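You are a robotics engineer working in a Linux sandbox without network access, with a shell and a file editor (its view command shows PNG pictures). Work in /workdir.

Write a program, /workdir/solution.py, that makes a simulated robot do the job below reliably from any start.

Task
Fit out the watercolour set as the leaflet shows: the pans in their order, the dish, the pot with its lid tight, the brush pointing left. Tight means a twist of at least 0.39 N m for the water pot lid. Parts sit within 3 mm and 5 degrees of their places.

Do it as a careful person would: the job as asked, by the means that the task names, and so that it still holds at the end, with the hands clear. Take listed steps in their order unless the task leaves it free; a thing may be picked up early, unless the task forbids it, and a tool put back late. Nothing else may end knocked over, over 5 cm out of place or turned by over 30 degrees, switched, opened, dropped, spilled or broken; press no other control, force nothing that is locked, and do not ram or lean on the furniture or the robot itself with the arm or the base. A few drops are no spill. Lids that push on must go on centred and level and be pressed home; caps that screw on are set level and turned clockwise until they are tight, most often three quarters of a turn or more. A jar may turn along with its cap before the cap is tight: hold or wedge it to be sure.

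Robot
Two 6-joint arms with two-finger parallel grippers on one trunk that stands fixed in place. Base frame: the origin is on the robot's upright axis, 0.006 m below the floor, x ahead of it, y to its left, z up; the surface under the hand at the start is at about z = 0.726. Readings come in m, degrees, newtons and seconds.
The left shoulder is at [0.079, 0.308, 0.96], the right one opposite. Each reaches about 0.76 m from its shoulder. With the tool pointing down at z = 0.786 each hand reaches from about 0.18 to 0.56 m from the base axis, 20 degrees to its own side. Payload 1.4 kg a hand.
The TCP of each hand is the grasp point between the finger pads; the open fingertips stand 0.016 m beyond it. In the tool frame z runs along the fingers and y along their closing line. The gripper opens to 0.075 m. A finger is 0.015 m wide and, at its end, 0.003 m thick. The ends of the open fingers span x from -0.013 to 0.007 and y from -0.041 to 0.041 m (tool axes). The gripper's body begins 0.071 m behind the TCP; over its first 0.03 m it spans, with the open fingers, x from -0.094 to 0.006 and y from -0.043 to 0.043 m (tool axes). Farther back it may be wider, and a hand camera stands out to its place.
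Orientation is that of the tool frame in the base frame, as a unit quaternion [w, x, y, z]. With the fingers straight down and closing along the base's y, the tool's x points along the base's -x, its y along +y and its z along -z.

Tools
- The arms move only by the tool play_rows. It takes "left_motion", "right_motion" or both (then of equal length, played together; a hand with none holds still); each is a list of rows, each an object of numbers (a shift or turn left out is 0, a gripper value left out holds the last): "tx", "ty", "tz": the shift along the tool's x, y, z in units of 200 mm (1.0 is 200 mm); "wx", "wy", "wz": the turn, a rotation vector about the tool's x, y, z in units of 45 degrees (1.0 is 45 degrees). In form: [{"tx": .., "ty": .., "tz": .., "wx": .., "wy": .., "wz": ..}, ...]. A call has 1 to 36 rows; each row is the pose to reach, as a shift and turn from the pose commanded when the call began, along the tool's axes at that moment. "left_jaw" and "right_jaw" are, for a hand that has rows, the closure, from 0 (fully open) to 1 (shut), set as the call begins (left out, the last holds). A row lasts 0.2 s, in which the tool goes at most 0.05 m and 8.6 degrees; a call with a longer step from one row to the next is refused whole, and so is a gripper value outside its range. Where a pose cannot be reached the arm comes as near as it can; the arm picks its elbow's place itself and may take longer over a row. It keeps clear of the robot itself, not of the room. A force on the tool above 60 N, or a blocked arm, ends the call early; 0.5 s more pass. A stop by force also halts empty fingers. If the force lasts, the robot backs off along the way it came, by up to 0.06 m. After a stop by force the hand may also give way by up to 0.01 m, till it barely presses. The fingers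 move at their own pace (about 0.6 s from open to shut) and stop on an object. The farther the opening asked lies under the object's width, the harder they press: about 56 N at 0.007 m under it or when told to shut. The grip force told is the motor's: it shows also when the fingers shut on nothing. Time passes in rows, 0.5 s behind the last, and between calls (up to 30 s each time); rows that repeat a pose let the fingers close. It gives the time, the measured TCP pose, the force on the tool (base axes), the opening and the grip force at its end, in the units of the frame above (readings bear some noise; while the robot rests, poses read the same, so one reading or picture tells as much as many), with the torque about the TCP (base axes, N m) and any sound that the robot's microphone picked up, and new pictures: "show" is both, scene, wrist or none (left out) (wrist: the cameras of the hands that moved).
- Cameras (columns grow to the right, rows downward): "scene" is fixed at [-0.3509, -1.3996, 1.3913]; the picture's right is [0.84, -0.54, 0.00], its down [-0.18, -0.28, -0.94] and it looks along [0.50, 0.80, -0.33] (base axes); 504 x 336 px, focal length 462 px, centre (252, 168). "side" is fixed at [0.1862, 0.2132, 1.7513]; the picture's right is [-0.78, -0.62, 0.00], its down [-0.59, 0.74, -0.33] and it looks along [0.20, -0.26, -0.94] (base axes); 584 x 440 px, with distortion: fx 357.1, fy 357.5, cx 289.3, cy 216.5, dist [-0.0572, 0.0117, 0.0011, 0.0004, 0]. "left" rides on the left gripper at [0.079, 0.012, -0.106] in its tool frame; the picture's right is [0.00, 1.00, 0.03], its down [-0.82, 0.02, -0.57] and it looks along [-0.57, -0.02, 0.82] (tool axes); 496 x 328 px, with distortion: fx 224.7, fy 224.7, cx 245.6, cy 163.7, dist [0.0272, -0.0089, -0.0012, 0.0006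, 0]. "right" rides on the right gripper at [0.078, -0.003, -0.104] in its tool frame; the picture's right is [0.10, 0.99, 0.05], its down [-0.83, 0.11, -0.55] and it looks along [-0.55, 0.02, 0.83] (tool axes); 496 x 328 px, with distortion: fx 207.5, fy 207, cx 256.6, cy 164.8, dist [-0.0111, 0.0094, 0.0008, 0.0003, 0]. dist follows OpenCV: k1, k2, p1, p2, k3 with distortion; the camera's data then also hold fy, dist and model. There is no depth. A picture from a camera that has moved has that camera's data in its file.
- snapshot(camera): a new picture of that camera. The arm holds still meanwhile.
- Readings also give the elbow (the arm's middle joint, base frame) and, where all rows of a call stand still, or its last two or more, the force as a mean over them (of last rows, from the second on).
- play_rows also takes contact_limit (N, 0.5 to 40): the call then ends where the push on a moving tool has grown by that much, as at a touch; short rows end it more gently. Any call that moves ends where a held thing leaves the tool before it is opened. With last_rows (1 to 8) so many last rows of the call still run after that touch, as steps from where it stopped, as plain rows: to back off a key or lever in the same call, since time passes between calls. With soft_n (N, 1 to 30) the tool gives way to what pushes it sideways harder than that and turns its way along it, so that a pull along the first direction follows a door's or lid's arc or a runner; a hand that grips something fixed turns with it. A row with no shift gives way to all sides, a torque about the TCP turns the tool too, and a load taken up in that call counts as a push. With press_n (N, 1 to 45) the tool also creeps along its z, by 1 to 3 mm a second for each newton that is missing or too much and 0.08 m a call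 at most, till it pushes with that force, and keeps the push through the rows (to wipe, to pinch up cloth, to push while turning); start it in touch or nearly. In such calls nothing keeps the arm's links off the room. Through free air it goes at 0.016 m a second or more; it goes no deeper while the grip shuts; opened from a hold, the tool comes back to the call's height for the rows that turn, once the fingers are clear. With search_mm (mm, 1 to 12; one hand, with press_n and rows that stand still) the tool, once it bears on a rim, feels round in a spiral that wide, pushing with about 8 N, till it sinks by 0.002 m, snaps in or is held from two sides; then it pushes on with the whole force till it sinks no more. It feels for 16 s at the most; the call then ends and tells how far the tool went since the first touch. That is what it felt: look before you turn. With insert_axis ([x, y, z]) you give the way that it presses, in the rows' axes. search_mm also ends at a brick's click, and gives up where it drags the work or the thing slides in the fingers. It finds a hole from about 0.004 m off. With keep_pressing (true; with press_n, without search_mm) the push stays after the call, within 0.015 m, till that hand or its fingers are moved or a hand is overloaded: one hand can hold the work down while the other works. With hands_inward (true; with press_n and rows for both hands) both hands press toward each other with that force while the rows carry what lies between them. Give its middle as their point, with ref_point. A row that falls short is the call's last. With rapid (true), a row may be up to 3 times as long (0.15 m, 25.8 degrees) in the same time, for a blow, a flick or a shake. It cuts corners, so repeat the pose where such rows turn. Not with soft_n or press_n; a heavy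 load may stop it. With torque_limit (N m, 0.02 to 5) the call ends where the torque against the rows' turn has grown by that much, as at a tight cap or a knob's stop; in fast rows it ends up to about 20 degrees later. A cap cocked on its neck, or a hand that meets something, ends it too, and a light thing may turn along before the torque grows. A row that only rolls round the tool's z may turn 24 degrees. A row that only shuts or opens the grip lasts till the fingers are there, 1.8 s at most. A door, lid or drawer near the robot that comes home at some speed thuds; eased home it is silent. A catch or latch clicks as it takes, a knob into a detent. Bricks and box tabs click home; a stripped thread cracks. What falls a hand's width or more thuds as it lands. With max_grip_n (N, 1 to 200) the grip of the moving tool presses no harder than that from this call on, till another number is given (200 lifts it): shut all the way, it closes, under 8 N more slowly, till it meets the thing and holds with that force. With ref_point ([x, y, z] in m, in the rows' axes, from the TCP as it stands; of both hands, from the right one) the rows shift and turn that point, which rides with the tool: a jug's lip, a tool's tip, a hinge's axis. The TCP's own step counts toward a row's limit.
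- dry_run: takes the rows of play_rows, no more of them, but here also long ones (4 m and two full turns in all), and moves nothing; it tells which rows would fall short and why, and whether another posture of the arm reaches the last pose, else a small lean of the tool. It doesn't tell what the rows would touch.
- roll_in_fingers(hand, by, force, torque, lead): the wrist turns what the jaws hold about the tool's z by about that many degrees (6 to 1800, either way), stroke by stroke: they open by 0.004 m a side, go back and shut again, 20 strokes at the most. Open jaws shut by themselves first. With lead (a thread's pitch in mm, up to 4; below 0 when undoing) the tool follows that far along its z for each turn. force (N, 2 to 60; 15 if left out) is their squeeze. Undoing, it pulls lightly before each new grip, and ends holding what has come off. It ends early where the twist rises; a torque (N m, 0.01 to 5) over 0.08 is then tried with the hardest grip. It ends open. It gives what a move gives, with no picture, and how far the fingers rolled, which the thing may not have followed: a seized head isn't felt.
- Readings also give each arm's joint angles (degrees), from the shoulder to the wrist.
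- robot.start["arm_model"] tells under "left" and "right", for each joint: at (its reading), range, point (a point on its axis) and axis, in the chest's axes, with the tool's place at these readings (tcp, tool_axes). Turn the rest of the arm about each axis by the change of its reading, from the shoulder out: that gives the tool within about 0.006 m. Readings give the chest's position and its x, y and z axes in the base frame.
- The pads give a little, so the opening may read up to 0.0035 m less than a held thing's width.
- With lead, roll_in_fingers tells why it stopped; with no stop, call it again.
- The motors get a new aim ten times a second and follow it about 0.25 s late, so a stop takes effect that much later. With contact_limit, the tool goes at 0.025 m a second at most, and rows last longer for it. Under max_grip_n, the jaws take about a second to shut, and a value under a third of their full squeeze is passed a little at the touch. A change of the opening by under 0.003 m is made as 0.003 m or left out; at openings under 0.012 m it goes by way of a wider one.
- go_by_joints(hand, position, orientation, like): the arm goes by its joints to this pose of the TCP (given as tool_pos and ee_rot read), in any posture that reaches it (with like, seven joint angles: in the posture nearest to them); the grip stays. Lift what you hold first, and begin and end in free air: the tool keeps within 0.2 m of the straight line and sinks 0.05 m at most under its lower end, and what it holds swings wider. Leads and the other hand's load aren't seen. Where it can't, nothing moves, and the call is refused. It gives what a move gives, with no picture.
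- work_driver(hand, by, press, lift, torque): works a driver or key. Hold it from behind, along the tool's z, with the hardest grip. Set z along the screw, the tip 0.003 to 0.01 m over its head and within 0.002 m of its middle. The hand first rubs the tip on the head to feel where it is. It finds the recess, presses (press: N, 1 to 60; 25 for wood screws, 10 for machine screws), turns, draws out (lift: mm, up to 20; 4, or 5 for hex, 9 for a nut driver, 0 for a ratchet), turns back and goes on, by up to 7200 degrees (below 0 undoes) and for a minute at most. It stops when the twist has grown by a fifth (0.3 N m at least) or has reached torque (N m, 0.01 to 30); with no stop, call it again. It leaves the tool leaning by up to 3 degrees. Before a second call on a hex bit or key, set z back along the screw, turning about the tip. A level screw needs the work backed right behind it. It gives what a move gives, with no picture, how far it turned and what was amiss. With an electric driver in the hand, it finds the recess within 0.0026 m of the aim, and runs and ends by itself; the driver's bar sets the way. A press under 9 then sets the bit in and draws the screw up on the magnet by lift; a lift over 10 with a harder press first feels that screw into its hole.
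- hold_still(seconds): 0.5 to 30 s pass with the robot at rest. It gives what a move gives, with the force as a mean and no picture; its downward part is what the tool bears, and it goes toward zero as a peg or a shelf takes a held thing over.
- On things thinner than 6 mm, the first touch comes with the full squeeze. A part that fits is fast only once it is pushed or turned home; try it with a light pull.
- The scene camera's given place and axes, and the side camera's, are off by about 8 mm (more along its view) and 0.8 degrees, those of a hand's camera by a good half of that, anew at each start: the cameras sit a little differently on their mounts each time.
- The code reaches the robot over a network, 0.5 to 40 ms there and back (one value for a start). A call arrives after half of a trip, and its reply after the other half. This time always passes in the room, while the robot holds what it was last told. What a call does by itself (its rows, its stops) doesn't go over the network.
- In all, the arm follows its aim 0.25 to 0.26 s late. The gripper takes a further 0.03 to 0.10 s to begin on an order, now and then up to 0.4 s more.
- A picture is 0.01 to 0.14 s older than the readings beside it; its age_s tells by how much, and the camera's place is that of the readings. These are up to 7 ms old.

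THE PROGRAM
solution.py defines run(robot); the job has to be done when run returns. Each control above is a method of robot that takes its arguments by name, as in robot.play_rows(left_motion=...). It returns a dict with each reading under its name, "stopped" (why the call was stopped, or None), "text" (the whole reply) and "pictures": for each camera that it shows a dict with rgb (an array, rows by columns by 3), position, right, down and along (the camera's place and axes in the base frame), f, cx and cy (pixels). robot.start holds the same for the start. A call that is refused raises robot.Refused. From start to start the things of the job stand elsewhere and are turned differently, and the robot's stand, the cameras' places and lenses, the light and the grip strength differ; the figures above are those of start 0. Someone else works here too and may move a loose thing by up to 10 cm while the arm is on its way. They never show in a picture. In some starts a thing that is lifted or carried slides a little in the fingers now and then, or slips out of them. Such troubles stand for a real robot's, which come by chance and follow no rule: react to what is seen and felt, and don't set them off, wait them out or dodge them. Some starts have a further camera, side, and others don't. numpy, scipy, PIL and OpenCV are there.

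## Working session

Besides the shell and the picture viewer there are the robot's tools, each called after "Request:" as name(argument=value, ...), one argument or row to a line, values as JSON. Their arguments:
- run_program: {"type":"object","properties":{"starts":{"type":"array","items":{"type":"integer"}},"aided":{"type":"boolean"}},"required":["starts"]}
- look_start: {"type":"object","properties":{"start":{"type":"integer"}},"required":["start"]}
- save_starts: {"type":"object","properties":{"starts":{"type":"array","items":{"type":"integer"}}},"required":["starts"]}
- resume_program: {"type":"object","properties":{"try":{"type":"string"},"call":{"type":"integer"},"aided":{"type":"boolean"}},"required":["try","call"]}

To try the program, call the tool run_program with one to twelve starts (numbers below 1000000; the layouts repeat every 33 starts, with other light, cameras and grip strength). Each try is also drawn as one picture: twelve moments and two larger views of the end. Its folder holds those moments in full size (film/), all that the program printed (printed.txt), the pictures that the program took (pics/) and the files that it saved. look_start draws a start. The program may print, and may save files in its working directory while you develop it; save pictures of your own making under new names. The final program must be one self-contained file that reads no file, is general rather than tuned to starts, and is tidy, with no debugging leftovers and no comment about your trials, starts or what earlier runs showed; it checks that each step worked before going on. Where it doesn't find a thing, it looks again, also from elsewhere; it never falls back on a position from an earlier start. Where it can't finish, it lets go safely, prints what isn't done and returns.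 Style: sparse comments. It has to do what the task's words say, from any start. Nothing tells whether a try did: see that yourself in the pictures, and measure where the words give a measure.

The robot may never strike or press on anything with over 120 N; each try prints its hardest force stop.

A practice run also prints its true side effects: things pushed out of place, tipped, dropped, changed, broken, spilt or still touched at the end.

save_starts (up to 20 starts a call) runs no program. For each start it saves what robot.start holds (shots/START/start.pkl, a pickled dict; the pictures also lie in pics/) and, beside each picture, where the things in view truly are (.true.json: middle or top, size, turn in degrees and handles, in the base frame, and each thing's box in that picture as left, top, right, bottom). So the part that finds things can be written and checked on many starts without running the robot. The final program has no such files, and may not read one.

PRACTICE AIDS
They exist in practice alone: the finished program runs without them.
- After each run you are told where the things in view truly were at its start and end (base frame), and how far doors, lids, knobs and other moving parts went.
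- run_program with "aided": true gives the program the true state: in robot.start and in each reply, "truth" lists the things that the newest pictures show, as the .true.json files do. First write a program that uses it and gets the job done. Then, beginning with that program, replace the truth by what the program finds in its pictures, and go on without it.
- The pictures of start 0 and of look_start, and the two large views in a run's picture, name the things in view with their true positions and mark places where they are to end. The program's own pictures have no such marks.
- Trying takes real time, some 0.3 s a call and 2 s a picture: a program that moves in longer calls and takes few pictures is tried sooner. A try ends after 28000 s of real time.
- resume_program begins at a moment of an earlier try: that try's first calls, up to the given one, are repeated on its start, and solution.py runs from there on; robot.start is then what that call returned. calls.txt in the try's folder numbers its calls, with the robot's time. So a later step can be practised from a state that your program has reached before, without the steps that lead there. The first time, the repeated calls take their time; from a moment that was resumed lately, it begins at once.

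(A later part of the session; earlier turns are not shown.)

```bash
cd /workdir/dev; cat src/85_handle.py src/90_job.py
```

```text
# ---------------------------------------------------------------- taking and putting

SWEEPS = (1, 1.15, 1.35)  # how widely each attempt slides a part into its seat


def within(d, across, height, degrees):
    return norm(d[:2]) < across * MM and abs(d[2]) < height * MM and norm(d[3:]) < degrees * DEG


def across_sight(view, A, B):
    """How far two poses lie apart across the line of sight, where a picture is exact, and along it."""
    sight, d = unit(A[:3, 3] - view.T[:3, 3]), B[:3, 3] - A[:3, 3]
    return norm(np.cross(d, sight)), d @ sight


def way_out(tool):
    """Upward, within the plane between the jaws."""
    return unit(EZ - tool[2, 1] * tool[:3, 1])


class Handler(Planner):
    def set_holder(self, T):
        self.holder = T
        for part in self.parts:
            if part.home is not None:
                part.T = T @ part.home

    def follow_holder(self, view):
        free = view.free.copy()
        for part in self.parts:
            if part.T is not None and part.home is None and self.on_holder(part.T[:3, 3]) > -0.02:
                blank(view, apply(part.T, part.points(self.k)))
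        fit = closest(self.fit_holder(view, reach) for reach in (0, 8 * MM))
        if fit.support < 0.8:
            fit = closest([fit, self.fit_holder(view, 18 * MM, np.arange(-6, 7, 2) * DEG)])
        if fit.support < 0.74:
            fit = closest([fit] + [self.fit_holder(view, 16 * MM, higher=z * MM) for z in (-12, -8, -4, 4, 8, 12)])
        view.free = free
        note('holder', fit.support, fit.least, fit.count, gap_between(self.holder, fit.T) / U)
        if fit.support < (0.42 if within(gap_between(self.holder, fit.T), 4, 3, 1.5) else 0.58) or fit.count < 30:
            raise Trouble("the holder isn't where it was")
        self.set_holder(fit.T)

    def tilted(self, view, part, shape, fit):
        """The best fit with the tilt set free. A held part can only turn about the closing line."""
        fits = [fit_pose(view, shape, fit.T, spread(part.give, part.play), reaches=(5, 4, 3, 2, 1.5))]
        if fit.support < 0.78:
            tilts = np.vstack([ring((0, 0, 0), a, ANY, n)[:, :3] for a, n in ((15, 6), (30, 10))]) * (part.play > 1)
            if self.holding(part):
                tilts = np.outer((-30, -20, -10, 10, 20, 30), view.tool[:3, 1] @ part.T[:3, :3])
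            fits += [fit_pose(view, shape, part.T @ turn(tilt * DEG), spread(part.give, part.play / 2), 0.01, plane=view.T)
                     for tilt in tilts]
        return closest([fit] + [f for f in fits if f.support > 0.7 and f.least > 0.5
                                and unit(apply(inv(f.T), view.T[:3, 3]))[2] > 0.15])

    def match(self, view, part, edges_of, search):
        def shape(eye):
            model = edges_of(eye, self.k)
            P = apply(part.T, model[:, :3])
            return model[(self.on_holder(P) < 0) | (apply(inv(self.holder), P)[:, 2] > 2.5 * MM)]

        held = self.holding(part)
        turns = np.array([0, -3, 3, -6, 6]) * DEG if part.period and search > 5 * MM else (0,)
        searches = [(0, view.T), (search, view.T)] + [(search, np.eye(4))] * (not held)
        fit = closest(fit_pose(view, shape, part.T, spread(part.give, part.play * EZ + 0.03), reach, turns, plane=plane)
                      for reach, plane in searches)
        loose = fit if part is self.brush and not held else self.tilted(view, part, shape, fit)
        note(part.name, fit.support, fit.least, fit.count, gap_between(part.T, fit.T) / U, 'loose', loose.closeness - fit.closeness, slope(inv(fit.T) @ loose.T) / DEG)
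        return loose if slope(inv(fit.T) @ loose.T) > 3 * DEG and loose.closeness > fit.closeness + 0.16 else fit

    def follow(self, view, part, search, trust=1.0):
        """Bring the part's pose up to date. A change along the line of sight counts only as far as it is trusted."""
        fit = Fit(part.T)
        for shape in part.shapes():
            if fit.support < 0.75 or fit.least < 0.35:
                fit = max(fit, self.match(view, part, shape, search), key=lambda f: f.support + f.least + 0.1 * (f is fit))
        if fit.support < 0.55 or fit.count < 20 or fit.least < 0.35 and part is not self.brush:
            note('UNSEEN', part.name)
            raise Trouble("the %s isn't where it was" % part.name)
        across, along = across_sight(view, part.T, fit.T)
        if slope(inv(fit.T) @ part.T) > 2.5 * DEG:
            part.T = fit.T
        elif trust or across > 0.7 * MM:
            most = across + trust * abs(along)
            part.T = shift(unit(part.T[:3, 3] - view.T[:3, 3]) * (np.clip(along, -most, most) - along)) @ fit.T

    def watch(self, hand, part, search=5 * MM, trust=0.3):
        """Look at the part. A held one that can't be made out counts as unmoved while the fingers feel it."""
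        view = hand.look()
        if part not in hand.carried:
            self.follow(view, part, search, trust)
        elif hand.gap < 6 * MM:
            raise Trouble("the %s slipped out" % part.name)
        else:
            part.T = view.tool @ hand.carried[part]
            with contextlib.suppress(Trouble):
                self.follow(view, part, search, trust)
            hand.carried[part] = inv(view.tool) @ part.T
        return view

    def take(self, part):
        """Pick the part up. Returns the spot to stand it on if it can't go straight home."""
        for _ in range(3):
            hand, grip, tool, spot = self.plan(part)
            planned, hold = part.T, inv(part.T) @ tool
            self.travel(hand, hand.raised(tool, 0.05 + part.bite * MM), OPEN)
            self.watch(hand, part, 18 * MM, 1.0)
            if within(gap_between(planned, part.T), 8, 8, 5):
                break
        self.close_on(hand, part, hold, grip)
        hand.step(EZ * 0.026, 4 * MM)
        self.watch(hand, part, 8 * MM)
        return spot

    def close_on(self, hand, part, hold, grip, from_above=True):
        def goal(above):
            return hand.raised(shift(way_out(part.T @ hold) * above * MM) @ part.T @ hold, 0)

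        for above, height in [(part.bite + 10, 4)] * from_above + [(0, 1.3)]:
            # With the jaws one over the other, a run-up would bring the lower one against the part.
            go = hand.move if above or abs(goal(0)[2, 1]) < 0.35 else hand.creep
            for _ in range(5):
                go(goal(above), opening=grip.opening)
                with contextlib.suppress(() if above and part.failures < 3 else Trouble):
                    self.watch(hand, part)
                d = gap_between(hand.T, goal(above))
                note('reach', above, d / U)
                if within(d, 2.5, height, 2):
                    break
                if part is self.brush and not above and d[2] < -3.5 * MM:  # the fingertips have met the ground
                    hold = inv(part.T) @ shift(0, 0, 0.5 * MM - d[2]) @ part.T @ hold
            if not within(d, 6, 4, 6):
                raise Trouble("the %s is out of reach" % part.name)
        self.on_rests &= part is not self.brush
        hand.set_jaw(0, 5, max_grip_n=part.squeeze)
        note('gap', hand.gap * 1000, grip.width * 1000)
        if abs(hand.gap - grip.width + 1.5 * MM) > 3.5 * MM:
            raise Trouble("the fingers missed the %s" % part.name)
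        hand.carried[part], part.home, part.taken_from = part.clamped(inv(hand.T) @ part.T), None, part.T

    def let_go(self, hand, part):
        part.T = hand.T @ hand.carried[part]
        hand.carried.clear()
        hand.set_jaw(hand.gap + 7 * MM, 4)
        hand.step(way_out(hand.T) * (part.bite + 10) * MM, 4 * MM)
        hand.step(EZ * 0.025, 0.01)
        boxes = self.boxes(part)
        hand.set_jaw(next((gap for gap in (OPEN, 0.055) if clearance(apply(hand.T, hand.body(gap)), boxes) > 4 * MM), hand.gap))

    def as_held(self, hand, part):
        return Grip(inv(hand.carried[part]), hand.gap, 0, 3 * MM)

    def stand(self, hand, part, spot=None):
        """Stand the part on the spot, or on another if the hand can't reach that one as it holds the part."""
        held = self.as_held(hand, part)
        if spot is None or self.easiest(hand, part, held, spot)[0] > 5:
            holds, costs = self.ways_home(part)
            found = (self.stopover(part, [(hand, held)] + after)[1] for after in ([holds[costs.argmin()]], []))
            spot = next((T for T in found if T is not None), None)
            if spot is None:
                raise Trouble("there is no room to put the %s down" % part.name)
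        tool = self.easiest(hand, part, held, spot)[1]
        spot = tool @ hand.carried[part]
        self.travel(hand, hand.raised(tool, 0.012))
        self.watch(hand, part, 8 * MM)
        tool = spot @ inv(hand.carried[part])
        hand.move(shift(0, 0, 6 * MM) @ tool)
        hand.creep(shift(0, 0, -MM) @ tool)
        self.let_go(hand, part)
        part.T = part.upright.T = levelled(part.T)

    def turn_up(self, fallen):
        """Give a fallen part a quarter turn, or first lay it where that can be done."""
        spot = self.take(fallen)
        hand, part = self.holding(fallen), fallen
        if spot is None:
            hold = min((hand.carried[fallen] @ S @ fallen.quarter(self.k) for S in fallen.turns()), key=lambda T: T[2, 2])
            part = fallen.upright.as_it_lies = fallen.righted
            hand.carried, part.T = {part: hold}, hand.T @ hold
        self.stand(hand, part, spot)

    def look_down(self, hand, part):
        """See the held part and the holder below it. Under the lid, see whether the pot stands or has come along."""
        view = self.watch(hand, part, 8 * MM)
        self.follow_holder(view)
        if part not in (self.lid, self.jar):
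            return

        def wall(T, depth):
            toward = unit(apply(inv(T), view.T[:3, 3]) * [1, 1, 0])
            return np.median(redness(colours_at(view, T, (toward * POT_R - np.outer(depth + np.arange(8), EZ)) * self.k)))

        seat = self.holder @ self.pot.seat(self.k)
        blank(view, apply(part.T, self.lid.points(self.k)))
        fit = fit_pose(view, lambda eye: pot_shape(eye, self.k), seat, spread(3, 1), 4 * MM)
        stands = fit.support - 0.4 * wall(seat, 24) > 0.77
        note('stands', part.name, fit.support, wall(seat, 24), wall(part.T, 30))
        if part is self.jar and stands:
            self.parts[9:10], self.snug, self.tight = [self.pot, self.lid], False, False
            self.pot.T, self.pot.home, self.lid.T, self.lid.home = seat, self.pot.seat(self.k), part.T, None
            hand.carried[self.lid] = hand.carried.pop(part)
            raise Trouble("the lid hasn't caught the thread")
        if part is self.lid and not stands:
            self.pot.home = None
            if wall(part.T, 30) < 0.05:
                self.parts[9:11], self.jar.T, self.jar.home = [self.jar], part.T, None
                hand.carried[self.jar] = hand.carried.pop(part)
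            raise Trouble("the pot has left its seat")

    def insert(self, hand, part):
        """Dip one edge of the part into its seat, slide that edge to the wall, and stand the part upright there."""
        k, sunk = self.k, part.sunk(self.k)
        cost, tool = self.easiest(hand, part, self.as_held(hand, part), self.target(part), 1)
        if cost == np.inf:
            return False
        S = inv(self.target(part)) @ tool @ hand.carried[part]

        def goal(entry, above, push=0.0, share=0.0):
            way, tilt = entry
            edge = part.low_edge(way, k)
            return (self.holder @ part.seat(k, above) @ edge @ pose(rot(tilt * share), way * push * MM) @ inv(edge) @ S
                    @ inv(hand.carried[part]))

        def place(way=np.zeros(3)):
            """Where the foot, or its edge on that side, is as seen from the mouth of the seat."""
            edge = part.low_edge(way, k)
            return (inv(self.holder @ part.seat(k, 0) @ edge) @ hand.T @ hand.carried[part] @ inv(S) @ edge)[:3, 3]

        def look():
            self.follow_holder(self.watch(hand, part, trust=0))
            foot = shift(0, 0, -part.height * k); note('AT', gap_between(part.seat(k, 0) @ foot, inv(self.holder) @ part.T @ inv(S) @ foot) / U, 'F', hand.reply[hand.name + '_contact_force'])

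        def attempt(entry, hover, *path):
            for _ in range(5):
                hand.move(goal(entry, *hover))
                look()
                if within(gap_between(hand.T, goal(entry, *hover)), 1.3, 1.2, 1.2):
                    break
            note('TRY', part.name, entry[0], 'off', gap_between(goal(entry, *hover), hand.T)[:3] @ self.holder[:3, :3] / MM)
            for stage in path:
                hand.creep(goal(entry, *stage))
                note('stage', gap_between(goal(entry, stage[0], 0, stage[2]), hand.T)[:3] @ self.holder[:3, :3] / MM, place(entry[0])[2] * 1000)
                if place(entry[0])[2] > min(stage[0] + 6.5 * MM, 2 * MM):
                    return False
            for _ in range(5):
                before = place()[2]
                hand.creep(goal(entry, max(before - 4 * MM, -sunk - 0.7 * MM), part.push))
                note('sink', before * 1000, place()[2] * 1000)
                if not MM - sunk < place()[2] < before - MM:
                    break
            with contextlib.suppress(Trouble):
                look()
                # Only a part that is in its seat stays in the same place whichever way it is pushed.
                caught = any(norm(place() - end) < 0.8 * MM and entry[0] @ way < -0.5 for way, end in ends)
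                ends.append((entry[0], place()))
                return place()[2] < (-0.7 * MM if caught else 2.2 * MM - 0.8 * sunk) and abs(place()[0]) < part.leeway * MM

        boxes, entries = self.boxes(part), part.entries((inv(self.target(part)) @ tool @ hand.mount)[:3, 3])
        back = (inv(self.holder) @ self.holder_at_first @ part.seat(k) - part.seat(k))[:3, 3]
        efforts = [self.effort(hand, goal(entry, 0, 0, 1), hand.gap, boxes, 1) - entry[0] @ back / 0.03 for entry in entries]
        entries = [entries[i] for i in np.argsort(efforts) if efforts[i] <= min(efforts) + 4]
        note('entry', entries[0][0], cost, np.array(efforts))
        self.travel(hand, hand.raised(goal(entries[0], 0, 0, 1), 0.024))
        ends = []
        for n, (wide, path) in enumerate(zip(SWEEPS, part.paths)):
            entry = entries[(n + part.failures) % len(entries)]
            self.look_down(hand, part)
            at_rest = self.holder
            done = attempt(entry, *[(above * MM, push * wide, share) for above, push, share in path])
            self.set_holder(at_rest)
            note('DONE', done)
            if done:
                return True
            hand.step(EZ * (0.026 - min(place()[2], 0)), 3 * MM)
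        self.look_down(hand, part)
        return False

    def check_seat(self, view, part):
        """Note where the part lies at its seat, and whether that is home."""
        part.T, part.home = self.holder @ part.seat(self.k), None
        self.follow_holder(view)
        part.T = seat = self.holder @ part.seat(self.k)
        self.follow(view, part, 8 * MM)
        if part in self.pans:
            if not part.check(view, part.T, self.k):
                raise Trouble("the %s isn't in its pocket" % part.name)
            part.unlike = min(part.unlike, paint_costs([tint_of(view, part.T, self.k)])[:, 0], key=min)
        across, along = across_sight(view, seat, part.T)
        turned = min(norm(rotvec(inv(seat @ S) @ part.T) * (part.play > 1)) for S in part.turns())
        note('HOME', part.name, across * 1000, along * 1000, turned / DEG, gap_between(part.seat(self.k), inv(self.holder) @ part.T)[:3] * 1000)
        if part is self.brush:
            across, turned = max(across / 2.5, abs(apply(inv(seat), part.T[:3, 3])[0])), 2 * turned
        if across < 1.7 * MM and abs(along) < 0.028 * norm(seat[:3, 3] - view.T[:3, 3]) and turned < 4 * DEG:
            part.home = inv(self.holder) @ part.T

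    def put(self, hand, part):
        if not self.insert(hand, part):
            self.stand(hand, part)
            raise Trouble("the %s doesn't go in" % part.name)
        self.let_go(hand, part)
        self.check_seat(hand.look(), part)
# ---------------------------------------------------------------- the job

PATIENCE = 8  # mishaps with one part before it is given up


class Job(Closer):
    def find_holder_again(self):
        near = self.nearest_hand(self.holder[:3, 3])
        for (distance, roll), hand in itertools.product(((0.26, 0), (0.33, -40), (0.33, 40)), (near, self.other(near))):
            for view in self.tour(hand, [hand.aimed(self.holder[:3, 3], distance, roll)]):
                if (fit := self.spot_holder(view)) is not None:
                    return self.set_holder(fit.T)
        raise Trouble("the holder wasn't found again")

    def inspect(self, part):
        """See whether the part sits in its place, from more than one side if need be."""
        seat = self.holder @ part.seat(self.k)
        hand, seen = self.nearest_hand(seat[:3, 3]), None
        for view in self.tour(hand, [hand.aimed(seat[:3, 3], 0.17 + 0.7 * part.half[0] * MM, roll, 5) for roll in (0, -45, 45)]):
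            with contextlib.suppress(Trouble):
                self.check_seat(view, part)
                seen = part.T
                if part.home is not None and (part not in self.pans or part.unlike[self.pans.index(part)] < 0.12):
                    break
        if seen is None:
            raise Trouble("the %s isn't at its place" % part.name)
        part.T = seen

    def back_off(self, hand):
        """Lift the hand out of the work, with what it still holds."""
        hand.play([hand.command] * 7)
        for part, hold in hand.carried.items():
            part.T = part.upright.T = hand.T @ hold
        if hand.gap < 6 * MM:
            hand.carried.clear()
        if not hand.carried:
            hand.set_jaw(hand.gap + 7 * MM)
        if hand.T[2, 3] < self.table + 0.11:
            hand.step(EZ * 0.035, 4 * MM)

    def recover(self, part):
        """After a mishap: get clear, and see anew where the holder and the part are."""
        for hand in self.hands:
            self.back_off(hand)
        at_seat = part.T is not None and norm(gap_between(part.T, self.target(part))[:2]) < 0.015
        self.find_holder_again()
        if hand := self.holding(held := part.as_it_lies):
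            return self.watch(hand, held, 12 * MM) if part.failures % 2 else self.stand(hand, held)
        if at_seat:
            with contextlib.suppress(Trouble):
                return self.inspect(part)
        self.search([part])

    def in_the_way(self, part):
        """Another part that lies on this one's seat."""
        middle = part.box(self.target(part), self.k)[0][:3, 3]
        points = np.vstack([middle, middle + 0.8 * (apply(self.target(part), part.points(self.k)) - middle)])
        loose = (other for other in self.parts if other is not part and other.home is None and other.T is not None)
        return next((other for other in loose if clearance(points, [other.box(other.T, self.k)]) < 0), None)

    def advance(self, part):
        """Bring the part one stage nearer to being fitted."""
        loose, spot = part is self.jar and not self.tight, None
        for hand in self.hands:
            for other in set(hand.carried) - {part}:
                self.stand(hand, other)
        if part.T is None:
            self.search([part])
        if part.as_it_lies is not part:
            return self.turn_up(part.as_it_lies)
        if loose and part.home is not None:
            self.screw_down()
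        elif not self.holding(part):
            spot = self.take(part)
        if loose and self.snug:
            self.tighten(self.holding(part))
        if spot is None and not self.in_the_way(part):
            self.put(self.holding(part), part)
        else:
            self.stand(self.holding(part), part, spot)

    def undone(self):
        if self.lid in self.parts and self.lid.home is not None:
            self.parts[9:11], self.jar.T, self.jar.home = [self.jar], self.lid.T, self.lid.home
        return [part for part in self.parts if part.home is None or part is self.jar and not self.tight]

    def next_part(self):
        """What a hand holds, or else the first part that is still to do. A pan that gives trouble waits for the other pans."""
        todo = [part for part in self.undone() if part.failures < PATIENCE and (part is not self.lid or self.pot.home is not None)]
        first = min(todo, key=lambda part: part.failures // 3 if part in self.pans else np.inf, default=None)
        before = [part for part in todo if self.holding(part)] + [part for part in todo if part is self.in_the_way(first)]
        return next(iter(before), first)

    def give_up(self, part):
        if hand := self.holding(part):
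            for spot in (None, part.taken_from):
                with contextlib.suppress(Trouble):
                    return self.stand(hand, part, spot)
            self.let_go(hand, part)

    def work(self):
        upset = None
        for _ in range(120):
            part = upset if upset in self.parts else self.next_part()
            if part is None:
                break
            try:
                self.recover(part) if upset else self.advance(part)
                upset = None
            except Trouble as trouble:
                note('TROUBLE', trouble)
                part.failures += 1
                part.as_it_lies.failed_holds.append(part.as_it_lies.last_hold)
                upset = part if part.failures <= PATIENCE else None
            if part.failures >= PATIENCE and not upset:
                self.give_up(part.as_it_lies)

    def survey(self):
        views = self.calibrate()
        self.read_leaflet(views)
        with contextlib.suppress(Trouble):
            self.search(self.parts, views)

    def review(self):
        self.find_holder_again()
        for part in self.parts:
            if part.home is not None:
                with contextlib.suppress(Trouble):
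                    self.inspect(part)
        self.sort_colours()

    def sort_colours(self):
        """Pans that were taken for one another trade their places on the map, and are to be fitted anew."""
        cost, seen = np.array([pan.unlike for pan in self.pans]).T, [(pan.T, pan.unlike) for pan in self.pans]
        note('colours', np.diag(cost))
        for i, j in zip(*linear_sum_assignment(cost - 0.05 * np.eye(len(cost)))):
            if i != j:
                (self.pans[i].T, self.pans[i].unlike), self.pans[i].home, self.pans[i].failures = seen[j], None, 0

    def withdraw(self, hand):
        for part in list(hand.carried):
            self.give_up(part)
        self.park(hand)


def run(robot):
    job = Job(robot)
    try:
        job.survey()
        for _ in range(3):
            if job.next_part() is not None:
                job.work()
                note('REVIEW')
                job.review()
    except (Trouble, robot.Refused) as trouble:
        print("Stopped early:", trouble)
    for hand in job.hands:
        with contextlib.suppress(Trouble, robot.Refused):
            job.withdraw(hand)
    undone = [part.name + " (lid not tight)" * (part is job.jar and not job.tight) for part in job.undone()]
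    print("Not done: " + ", ".join(undone) if undone else "The set is fitted out.")
```

```bash
cd /workdir/dev; cat src/65_parts.py; sed -n 1,60p src/40_shapes.py; grep -n "def brush_shape" -A32 src/40_shapes.py
```

```text
# ---------------------------------------------------------------- parts

TIP = np.array([0.5, 0, 10.15]) * MM  # the middle of the fingertip, which reaches TIP_R beyond it
TIP_R = 5.85 * MM


def grip_pose(depth, pitch, yaw=0.0, along=0.0):
    """The tool in a part's frame, its tips reaching this deep and leaning about the closing line."""
    corner = TIP_R * (np.cos(pitch) + abs(np.sin(pitch)) + 1) / 2
    return shift(along, 0, corner - depth) @ turn(EZ * yaw) @ turn(-EY * pitch) @ pose(DOWN) @ shift(-TIP)


class Grip:
    def __init__(self, T, width, cost, spare=7 * MM, neat=True):
        self.T, self.width, self.cost, self.opening, self.neat = T, width, cost, width + 2 * spare, neat


class Part:
    """A round part. Its frame lies in the middle of its top; sizes are in mm at scale 1.

    rim is where its foot meets the mouth of its seat, in the holder's frame; from there it sinks by depth.
    Each of paths leads the low edge of its tilted foot in: height over the rim, push past its place, share of the tilt."""
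    period, tries, plain, vague, tip, squeeze, push, leeway = 0.0, 6, 0.55, 0, 11.0, 40, 1.5, 6
    give, play = 6, np.array([12, 12, 0.03])  # how freely a fit may shift it along its axes, and turn it about them

    def __init__(self, name):
        self.name, self.T, self.home, self.taken_from = name, None, None, None
        self.failures, self.last_hold, self.failed_holds = 0, None, []
        self.upright, self.as_it_lies, self.falls = self, self, []

    def shape(self, eye, k):
        return self.outline(eye, k)

    def shapes(self):
        return [self.shape]

    def guesses(self, view, T, k):
        return [T]

    def turns(self):
        """The turns that leave the part looking the same."""
        return [turn(EZ * a * DEG) for a in range(0, 360, 15)]

    def entries(self, sight):
        """Ways to slide it into its seat, each with the tilt that goes with it. The camera is least sure along its sight."""
        return [(way, np.cross(EZ, way) * self.tip * DEG) for way in np.outer((1, -1), unit(sight * [1, 1, 0]))]

    def low_edge(self, way, k):
        return shift((np.sign(self.tip) * way * (*self.half, 0) - self.height * EZ) * k)

    def clamped(self, T):
        """Its pose in the tool's frame, once the jaws have centred and squared it."""
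        return pose(swing(T[:3, 2], T[:3, 2] * [1, 0, 1]) @ T[:3, :3], T[:3, 3] * [1, 0, 1])

    def grips(self, k):
        return [Grip(grip_pose(self.bite * MM, pitch * DEG), 2 * self.half[1] * k, ((pitch - 8) / 30) ** 2)
                for pitch in (-30, -20, -10, 0, 10, 20, 28, 35, 42, 48)]

    def box(self, T, k):
        return T @ shift(0, 0, -self.height / 2 * k), np.r_[self.half, self.height / 2] * k, not self.period

    def points(self, k):
        T, half, is_round = self.box(np.eye(4), k)
        rim = ring((0, 0, 0), half[0], ANY, 12) if is_round else rectangle((0, 0, 0), *half[:2], ANY, 7 * MM, 0, -3 * MM)
        return apply(T, np.vstack([rim[:, :3] + side * half[2] * EZ for side in (-1, 1)]))

    def sunk(self, k):
        """How deep in its seat the part is let go, with the fingertips clear of the holder."""
        return min(self.depth * k, self.height * k - (self.bite + 2) * MM)

    def seat(self, k, above=None):
        """The part's pose in the holder's frame: seated, or with its foot this high above the rim."""
        return shift(np.add(self.rim, (0, 0, self.height)) * k + EZ * (-self.depth * k if above is None else above))


class Pan(Part):
    half, height, depth, bite = (PAN_X, PAN_Y), PAN_Z, 6.0, 6.3
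    period, tries, plain, play = np.pi, 24, 0.75, np.array([12, 12, 8])
    paths = [((4, -2.2, 1), (-2.9, -2.2, 1), (-4.2, 3, 1), (-5.5, 5.5, 0.5), (-6.5, 8, 0.45), (-6, 6, 0))] * 2
    paths.append(((4, -2.2, 0.6), (-4.5, -2.2, 0.6), (-5.5, 4, 0.6), (-6.5, 7, 0.5), (-6, 5, 0)))
    check = staticmethod(looks_like_pan)

    def __init__(self, paint):
        super().__init__(paint + " pan")
        ink = np.array(PAINTS[paint]) - 0.8
        self.paint, self.ink, self.rim = paint, 1.2 * ink / np.abs(ink).sum(), None
        self.unlike = np.full(len(PAINTS), 0.15)  # how unlike each paint it looked in its plainest view

    def outline(self, eye, k):
        return paint_shape(eye, k, self.ink)

    def shape(self, eye, k):
        return pan_shape(eye, k, self.ink)

    def shapes(self):
        return [self.shape, functools.partial(backlit_pan_shape, ink=self.ink)]

    def turns(self):
        return [np.eye(4), turn(EZ * np.pi)]

    def entries(self, sight):
        return [(np.array([x, y, 0]), np.array([-7 * y, 11 * x, 0]) * DEG) for x, y in itertools.product((-1, 1), repeat=2)]

    def clamped(self, T):
        across = T[:3, np.abs(T[1, :2]).argmax()]
        return pose(swing(across, across * EY) @ T[:3, :3], T[:3, 3] * [1, 0, 1])

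    def grips(self, k):
        """By the ends or by the sides; a far pan also nearer to one edge, or askew so that the jaws square it."""
        grips = []
        for yaw, half, near, cost in ((0, PAN_Y, 5, 0), (90, PAN_X, 12, 0.5)):
            ways = [(pitch, 0, 0) for pitch in (-34, -30, -20, -10, 0, 10, 20, 28, 35, 42)]
            ways += itertools.product((-39, -36, -32, -26), (-near, -near - 4), [0])
            ways += itertools.product((30, 34, 38, 41, 44, 47, 50), [near], (0, -18, 18))
            for pitch, along, askew in ways:
                T = turn(EZ * yaw * DEG) @ grip_pose(self.bite * MM, pitch * DEG, askew * DEG, -along * MM)
                grips.append(Grip(T, 2 * half * k, ((pitch - 8) / 30) ** 2 + cost + 0.6 * abs(along) / near + 2 * bool(askew),
                                  (5 + 6 * bool(askew)) * MM, not along))
        return grips


class PalePan(Pan):
    """Glare can make the paint as light as the rim. Then only the outer outline shows."""

    def outline(self, eye, k):
        return pan_top_shape(k)


class Dish(Part):
    half, height, depth, bite, rim = (DISH_R, DISH_R), DISH_Z, 5.5, 9.0, (*DISH_SEAT, 0)
    outline, shape, check = staticmethod(dish_shape), staticmethod(shaded_dish_shape), staticmethod(looks_like_dish)
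    paths = [((4, -2.6, 0.6), (-4.5, -2.6, 0.6), (-5.5, 4, 0.55), (-6.3, 8.5, 0.3), (-6, 6.5, 0))] * 2
    paths.append(((4, -2.4, 1), (-2.6, -2.4, 1), (-4.2, 3.5, 1), (-5.5, 5.5, 0.4), (-6.3, 7, 0.3), (-6, 5.5, 0)))


class Pot(Part):
    half, height, depth, bite, rim = (POT_R, POT_R), POT_Z, 13.4, 25.0, (*POT_SEAT, 0)
    outline, check, squeeze = staticmethod(pot_shape), staticmethod(looks_like_pot), 200
    paths = [((4, -2.6, 1), (-3, -2.6, 1), (-7, -2.2, 1), (-9, 3, 1), (-9.5, 3, 0))] * 3


class Lid(Part):
    half, height, depth, bite, rim = (LID_R, LID_R), LID_Z, 5.8, 9.0, (*POT_SEAT, POT_Z - Pot.depth)
    outline, check, tip, squeeze, push = staticmethod(lid_shape), staticmethod(looks_like_lid), -10, 200, 0.5
    paths = [((4, -3, 1), (-2.9, -3, 1), (-4, 2.8, 1), (-4.3, 2.5, 0))] * 3

    def shape(self, eye, k):
        return glossy_lid_shape(eye, k)

    def sunk(self, k):
        return self.depth * k


class Jar(Part):
    """The pot with its lid screwed on."""
    half, height, depth, bite, rim, squeeze = Lid.half, JAR_Z, Pot.depth, Lid.bite, Pot.rim, Lid.squeeze
    outline, check, paths = staticmethod(jar_shape), staticmethod(looks_like_lid), Pot.paths

    def shape(self, eye, k):
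        return jar_shape(eye, k, glossy_lid_shape)


class Brush(Part):
    """Its frame lies in its middle."""
    half, height, depth, bite, rim = (96.4, BRUSH_R), BRUSH_R, 6.0, 7.0, (19.8, CRADLE_Y, CRADLE_Z)
    period, leeway, paths = 2 * np.pi, 1.3, [((4, 0, 0), (-3, 0, 0))] * 3
    give, play = np.array([6, 6, 1]), np.array([0.03, 6, 8])
    outline, check = staticmethod(brush_shape), staticmethod(looks_like_brush)

    def sunk(self, k):
        return self.depth * k

    def guesses(self, view, T, k):
        """Either way round, about the middle of the red stretch."""
        xs = np.arange(-100, 160, 2.0)
        red = np.tanh(redness(view.sample(view.project(apply(T, np.outer(xs, EX) * k)))))
        middle = xs[np.convolve(red, np.ones(65), "same").argmax()]
        return [T @ shift(middle * k, 0, 0) @ turn(EZ * a) @ shift(-31 * k, 0, 0) for a in (0, np.pi)]

    def turns(self):
        return [turn(EX * a * DEG) for a in range(-48, 49, 8)]

    def entries(self, sight):
        return [(np.zeros(3), np.zeros(3))]

    def clamped(self, T):
        x = unit(T[:3, 0] * [1, 0, 1])
        y = -np.sign(x[0]) * EY
        return pose(np.column_stack([x, y, np.cross(x, y)]), T[:3, 3] * [1, 0, 1])

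    def grips(self, k):
        """The camera looks down on the ferrule or on the end of the handle. Off its rests it allows only a short bite."""
        ways = itertools.product(((0, 0), (np.pi, 28 * k)), (-15, 0, 10, 20, 30, 38), (0, 3))
        return [Grip(shift(x, 0, 0) @ grip_pose((self.bite - less) * MM, pitch * DEG, yaw), 2 * BRUSH_R * k,
                     ((pitch - 8) / 30) ** 2 + 0.4 * less + 0.2 * bool(x)) for (yaw, x), pitch, less in ways]

    def box(self, T, k):
        return T, np.r_[self.half, BRUSH_R] * k, False


class Fallen(Part):
    """A part that has fallen over. Its frame lies in its middle; a quarter turn that brings x up makes it the righted one."""
    period, vague, grasp, clamped = 2 * np.pi, 14, (5, 0, 5), Pan.clamped
    give, play = np.array([6, 6, 0.5]), np.array([0.03, 0.03, 8])

    def __init__(self, righted, size, leans=(-40, 54), yaw=0.0):
        super().__init__("fallen " + righted.upright.name)
        self.righted, self.upright, self.leans, self.yaw = righted, righted.upright, leans, yaw
        self.half, self.height, self.bite, self.squeeze = size[:2], size[2], size[2] + 5, righted.squeeze
        self.upright.falls.append(self)

    def quarter(self, k):
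        return shift(self.half[0] * k * EX * (self.righted is self.upright)) @ turn(EY * np.pi / 2) @ turn(EZ * self.yaw)

    def shape(self, eye, k):
        model = self.outline(eye, k)
        model[:, 9:12] = ANY
        return model

    def shapes(self):
        return [self.outline, self.shape]

    def guesses(self, view, T, k):
        return [T, T @ turn(EZ * np.pi)]

    def turns(self):
        return [np.eye(4)]

    def grips(self, k):
        """Leaning toward the side that is to come up, or from above to lay it elsewhere."""
        ways = [(np.pi * (pitch > 0), pitch) for pitch in self.leans] + list(itertools.product((0, np.pi), (-20, 0, 20, 35)))
        return [Grip(shift(np.array(self.grasp) * k) @ turn(EZ * yaw) @ turn(-EY * pitch * DEG) @ pose(DOWN) @ shift(-TIP),
                     2 * self.half[1] * k, 3 * (pitch > 40), neat=pitch in self.leans) for yaw, pitch in ways]

    def box(self, T, k):
        return T, np.r_[self.half, self.height] * k, False


class FallenPan(Fallen):
    """On a side or an end, with the paint toward +x."""
    plain, tries = 0.7, 8

    def outline(self, eye, k):
        model = hull(np.array(list(itertools.product((-k, k), repeat=3))) * (*self.half, self.height), eye, WHITER)
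        model[model[:, 2] < -0.5 * self.height * k, 9:12] = ANY
        return model

    def face(self, view, T, k, normal):
        spots = np.array(list(itertools.product((-0.5, 0, 0.5), repeat=3))) * (1 - np.abs(normal)) + normal
        return colours_at(view, T, spots * (*self.half, self.height) * k) / view.hand.white

    def white_on_top(self, view, T, k):
        top = self.face(view, T, k, EZ)
        return is_white(np.median(top, 0)) and top.std(0).mean() < 0.045

    def check(self, view, T, k):
        toward = unit(apply(inv(T), view.T[:3, 3]))[0]
        top, side = (np.median(self.face(view, T, k, normal), 0) + 0.01 for normal in (EZ, np.sign(toward) * EX))
        painted = np.min(side / top) < max(0.42, 0.8 * np.max(side / top))
        return self.white_on_top(view, T, k) and painted == (toward > 0)


class UpturnedPan(FallenPan):
    period, turns, guesses, check = np.pi, Pan.turns, Part.guesses, FallenPan.white_on_top


class FallenPot(Fallen):
    """On its side, with its top toward +x."""
    grasp = (3, 0, -1)

    def __init__(self, righted, profile):
        super().__init__(righted, (righted.height / 2, POT_R, POT_R), (-40, 50, 54))
        self.profile = profile

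    def outline(self, eye, k):
        rings = [ring((0, 0, self.half[0] - depth), radius, ANY, 48)[:, 2::-1] for depth, radius in self.profile]
        model = hull(np.vstack(rings), eye / k, TEALER)
        depth = self.half[0] - model[:, 0]
        model[:, 1:3] = unit(model[:, 1:3]) * np.interp(depth, *self.profile.T)[:, None]
        model[(depth < LID_Z) & (self.profile is WHOLE_JAR), 9:13] = 0, 0, 0, 1
        return scaled(model, k)

    def check(self, view, T, k):
        return is_teal(*np.median(colours_at(view, T, ring((-4, 0, 0), 12, ANY, 24) * k), 0))


class UpturnedPot(Fallen):
    period, grasp, turns, guesses, clamped, check = 0.0, (0, 0, 6), Part.turns, Part.guesses, Part.clamped, FallenPot.check

    def outline(self, eye, k):
        body = silhouette(FOOT_PROFILE, eye / k - self.height * EZ, TEALER, 0, 72)
        return scaled(body[body[:, 2] > -29], k, self.height * k * EZ)


def distances(points, box):
    """How far the points lie from a box or an upright cylinder; below 0 inside it."""
    T, half, is_round = box
    P = np.abs(apply(inv(T), points))
    if is_round:
        P[..., 0], P[..., 1] = norm(P[..., :2]), 0
    P -= half
    return norm(np.maximum(P, 0)) + np.minimum(P.max(-1), 0)


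def clearance(points, boxes, margin=0.0):
    return min((np.min(distances(points, box) - margin) for box in boxes), default=np.inf)
# ---------------------------------------------------------------- shapes (mm, at scale 1)

FINGER_OUTER = np.array([[6.3, 2.3, 16], [6.4, 3.4, 10], [6.7, 5.07, 0], [6.85, 6.23, -8], [7, 7.75, -14],
                         [7.2, 12.24, -25], [7.5, 17.33, -38], [7.7, 21, -48], [7.7, 22, -64]])
FINGER_INNER = np.array([[6.3, 0, 16], [-5.4, 0, 16], [-9.4, 0, 12], [-19.6, 0, 0], [-28.2, 0, -14],
                         [-37.4, 0, -28], [-60, 0, -45], [-95, 0, -52]])

HOLDER_X, HOLDER_Y, HOLDER_Z = 135.0, 84.75, 21.0
POCKET_PITCH, POCKET_X, POCKET_Y, POCKET_ROW = 31.87, 14.0, 21.72, 50.15
DISH_SEAT, DISH_SEAT_R = (-53.1, -17.4), 26.7
POT_SEAT, POT_SEAT_R = (53.1, -17.4), 21.8
CRADLE_XS, CRADLE_Y, CRADLE_Z = (-27.1, 65.7), -68.55, 13.5
BRASSIER = np.array([0.2, 0.6, -0.7])


def finger_outlines(gap):
    for side in (-1, 1):
        yield side, *[(part + [0, gap / 2 / MM, 0]) * [1, side, 1] for part in (FINGER_OUTER, FINGER_INNER)]


def finger_shape(gap):
    parts = []
    for side, outer, inner in finger_outlines(gap):
        parts += [line(outer[i], outer[i + 1], -side * EY, DARKER, norm(outer[i] - outer[i + 1]) / 5) for i in range(6)]
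        parts += [line(inner[i], inner[i + 1], side * EY, DARKER, norm(inner[i] - inner[i + 1]) / 4) for i in range(5)]
        parts.append(edges([(outer[0] + inner[0]) / 2] * 4, EY, -EZ, DARKER))
    return scaled(parts, MM)


def blank(view, points, margin=2):
    """Mark the part of the picture that these points cover as hidden."""
    hull = cv2.convexHull(np.rint(view.project(points)).astype(np.int32))
    cv2.fillConvexPoly(view.free, hull, 0)
    cv2.polylines(view.free, [hull], True, 0, 2 * margin)


def blank_gripper(view, tool, gap):
    for _, outer, inner in finger_outlines(gap):
        blank(view, apply(tool, np.vstack([outer[:5], inner]) * MM))
        blank(view, apply(tool, np.vstack([outer[4:], inner[4:]]) * MM))
    wide = gap / 2 / MM + 26
    blank(view, apply(tool, np.array(list(itertools.product((-90, 8), (-wide, wide), (-63, -95)))) * MM))


def pocket_middle(i):
    return np.array([(i - 3.5) * POCKET_PITCH, POCKET_ROW, 0])


def holder_shape(eye, k):
    """The holder's frame lies in its top face, with the pockets toward +y and the dish toward -x."""
    top = rectangle((0, 0, 0), HOLDER_X, HOLDER_Y, ANY, 2.5, 20, 3)
    wall = facing(top, eye / k)
    foot = top[wall > 0.03]
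    foot[:, 2], foot[:, 9:12], foot[:, 12] = -HOLDER_Z, DARKER, 21
    top[wall > 0, 9:12] = LIGHTER
    parts = [top[(wall < 0.02) | (wall > 0.25)], foot]
    parts += [rectangle(pocket_middle(i), POCKET_X, POCKET_Y, DARKER, 5, i, 3) for i in range(8)]
    parts += [ring((*DISH_SEAT, 0), DISH_SEAT_R, DARKER, 54, 8), ring((*POT_SEAT, 0), POT_SEAT_R, DARKER, 48, 9)]
    for x, side in itertools.product(CRADLE_XS, (-1, 1)):
        floor, post = np.array([x + 4 * side, CRADLE_Y, 7.6]), np.array([x, CRADLE_Y + 9.5 * side, CRADLE_Z])
170:def brush_shape(eye, k):
171-    """The brush's x runs from the hair to the end of the handle. What is seen at a low angle gets few samples."""
172-    toward, red = unit(eye * [0, 1, 1]), (0.5, -0.9, -0.1)
173-    across, off = np.cross(EX, toward), norm(eye[1:]) / k
174-    first, last, *marks = np.arctan2(np.array([-92, 94, -65.5, -34.4, 96.2]) - eye[0] / k, off)
175-    even = eye[0] / k + off * np.tan(np.linspace(first, last, 48))
176-    parts = []
177-    for xs, change, label in ((even[even > -32], red, 0), (even[even < -67], DARKER, 1)):
178-        radius = np.interp(xs, *BRUSH_PROFILE.T)
179-        parts += [glossy(edges(np.outer(xs, EX) + np.outer(radius * side, across), EX, -side * across, change, label),
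180-                         30 * radius / np.hypot(xs - eye[0] / k, off)) for side in (-1, 1)]
181-    counts = np.rint(16 * (np.cos(marks) / np.cos(marks).max()) ** 3).astype(int)
182-    for n, (x, radius, inward, change) in zip(counts, ((-65.5, 4.7, -EX, DARKER), (-34.4, 5, EX, red), (96.2, 1, -EX, red))):
183-        a = np.linspace(-0.6, 0.6, n)[:, None]
184-        out = np.cos(a) * toward + np.sin(a) * across
185-        parts.append(edges(x * EX + radius * out, np.cross(EX, out), inward, change, 2))
186-    return scaled(parts, k)
187-
188-
189-def hull(points, eye, change, n=80):
190-    """The outline of a convex body that lies about the origin."""
191-    P = (points - eye) @ swing(unit(eye), EZ).T
192-    uv = P[:, :2] / P[:, 2:]
193-    loop = cv2.convexHull(uv.astype(np.float32), returnPoints=False).ravel()
194-    loop = np.r_[loop, loop[0]]
195-    walked = np.r_[0, np.cumsum(norm(np.diff(uv[loop], axis=0)))]
196-    at = lambda t: np.column_stack([np.interp((np.arange(n) + t) / n * walked[-1], walked, c) for c in points[loop].T])
197-    return edges(at(0.5), unit(at(0.6) - at(0.4)), -unit(at(0.5)), change)
198-
199-
200-def board_shape(eye, k):
201-    return scaled(rectangle((0, 0, 0), BOARD_X, BOARD_Y, (0.8, 0.1, 0.1), 8, 0, 5), k)
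```

```bash
cd /workdir/dev; cat /tmp/t19.py; python3 /tmp/t19.py 0 2>&1 | cut -c1-170 | tail -40; grep -n "BRUSH_PROFILE\|BRUSH_R\b" src/40_shapes.py | head
```

```text
import sys,os; sys.path.insert(0,'/workdir/dev')
from m import *
runs=[os.path.basename(r) for r in sorted(glob.glob('/workdir/runs/02[689]_start*'))]
for run in runs[int(sys.argv[1])::2]:
    txt=open(rundir(run)+'/notes.txt').read(); g=re.search(r'#(\d+) plan brush',txt)
    if not g: continue
    i0=int(g[1]); st,L=recs(run); k=next(x['k'] for x in L if 'k' in x); o=[]
    end=[int(x) for x in re.findall(r'#(\d+) HOME brush',txt)]; end=end[0] if end else i0+25
    pickle.dump((st,i0,L[i0:(310 if run=='029_start35' else end+1)],k,txt),open('/tmp/sv/brush_%s.pkl'%run,'wb'))
    def tr(i):
        T={t['name']:t for t in L[i]['reply'].get('truth',[])}
        if 'red paint brush' not in T or 'walnut paint holder' not in T: return np.nan
        t=T['walnut paint holder']; return (rot(-EZ*t['yaw']*DEG)@(np.array(T['red paint brush']['centre'])-t['centre']))[0]*1000-19.8*k*1000
    for i,d in re.findall(r'#(\d+) AT \[(.*?)\].*\n.*DONE',txt):
        if i0<int(i)<=end: o.append('%.1f/%.1f'%(float(d.split()[0]),tr(int(i))))
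    for i,d in re.findall(r'#(\d+) HOME brush .*\[(.*?)\]',txt): o.append('H%.1f/%.1f'%(float(d.split()[0]),tr(int(i))))
    hs=[float(s) for i,s in re.findall(r'#(\d+) holder (\S+)',txt) if i0<int(i)<=end]
    print(run[1:3]+run[9:].rjust(3),int(heading(L[end].get('follow',[{'holder':np.eye(4)}])[0]['holder'])/DEG),L[end]['hand'][0],'%.2f'%min(hs or [0]),*o); del st,L
26 10 17 l 0.54 0.3/-0.9 H-0.3/-0.9 H1.7/-0.9 H0.7/-0.9
26 14 -97 r 0.64 -1.5/-2.8 -1.1/-2.8 H-3.5/-3.0 H1.2/-0.9 H1.1/-0.9
26 16 -17 r 0.85 0.2/-0.7 H0.2/-0.7 H0.1/-0.7
26 18 -4 r 0.59 0.5/-0.5 H1.4/-0.4 H1.2/-0.4
26  2 166 r 0.88 -0.1/-1.8 H-1.0/-1.8 H-1.9/-1.8 H-2.3/-1.8 H-1.4/-1.8
26  5 -80 r 0.91 1.1/0.8 H1.2/0.8 H2.7/0.8 H2.4/0.8 H1.8/0.8 H0.5/-2.3 H0.2/-2.3
28  0 -27 r 0.87 -0.0/-1.1 H-0.5/-1.9 H-0.7/-1.9
28 10 15 l 0.52 -0.0/-2.9 H-0.6/-2.9 H-0.4/-2.9
28 13 -12 r 0.76 -0.1/-1.4 H-0.5/-1.4 H-1.2/-1.4
28 16 -15 r 0.85 -0.1/-3.2 H-1.3/-3.2 H-1.4/-3.2
28  5 -81 r 0.87 -1.1/-1.3 H-0.8/-1.3 H0.6/-1.3
28  8 178 r 0.84 0.1/-1.1 H0.3/-1.1 H-0.9/-1.1
29 16 -16 r 0.85 1.3/-0.9 H0.4/-0.9 H0.5/-0.9
29 35 166 r 0.57 -3.6/2.5 1.0/6.7 H6.4/6.7
29 38 -79 r 0.91 -0.3/-0.7 H0.0/-0.5 H-0.5/-0.5
29 40 156 r 0.81 0.9/-1.6 H-0.2/-1.6 H-1.7/-1.6 H0.5/-1.6
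29 45 171 l 0.55 -0.3/-1.7 H-0.1/-1.8 H-0.4/-1.8
29  8 -179 r 0.86 -0.3/-0.3 H1.9/0.7
77:BRUSH_R = 5.55
78:BRUSH_PROFILE = np.array([[-96.4, 0.2], [-88, 4.2], [-80, 5.4], [-72, 5.9], [-65.5, 4.7], [-34.4, 4.95], [10, 5.5],
178:        radius = np.interp(xs, *BRUSH_PROFILE.T)
```

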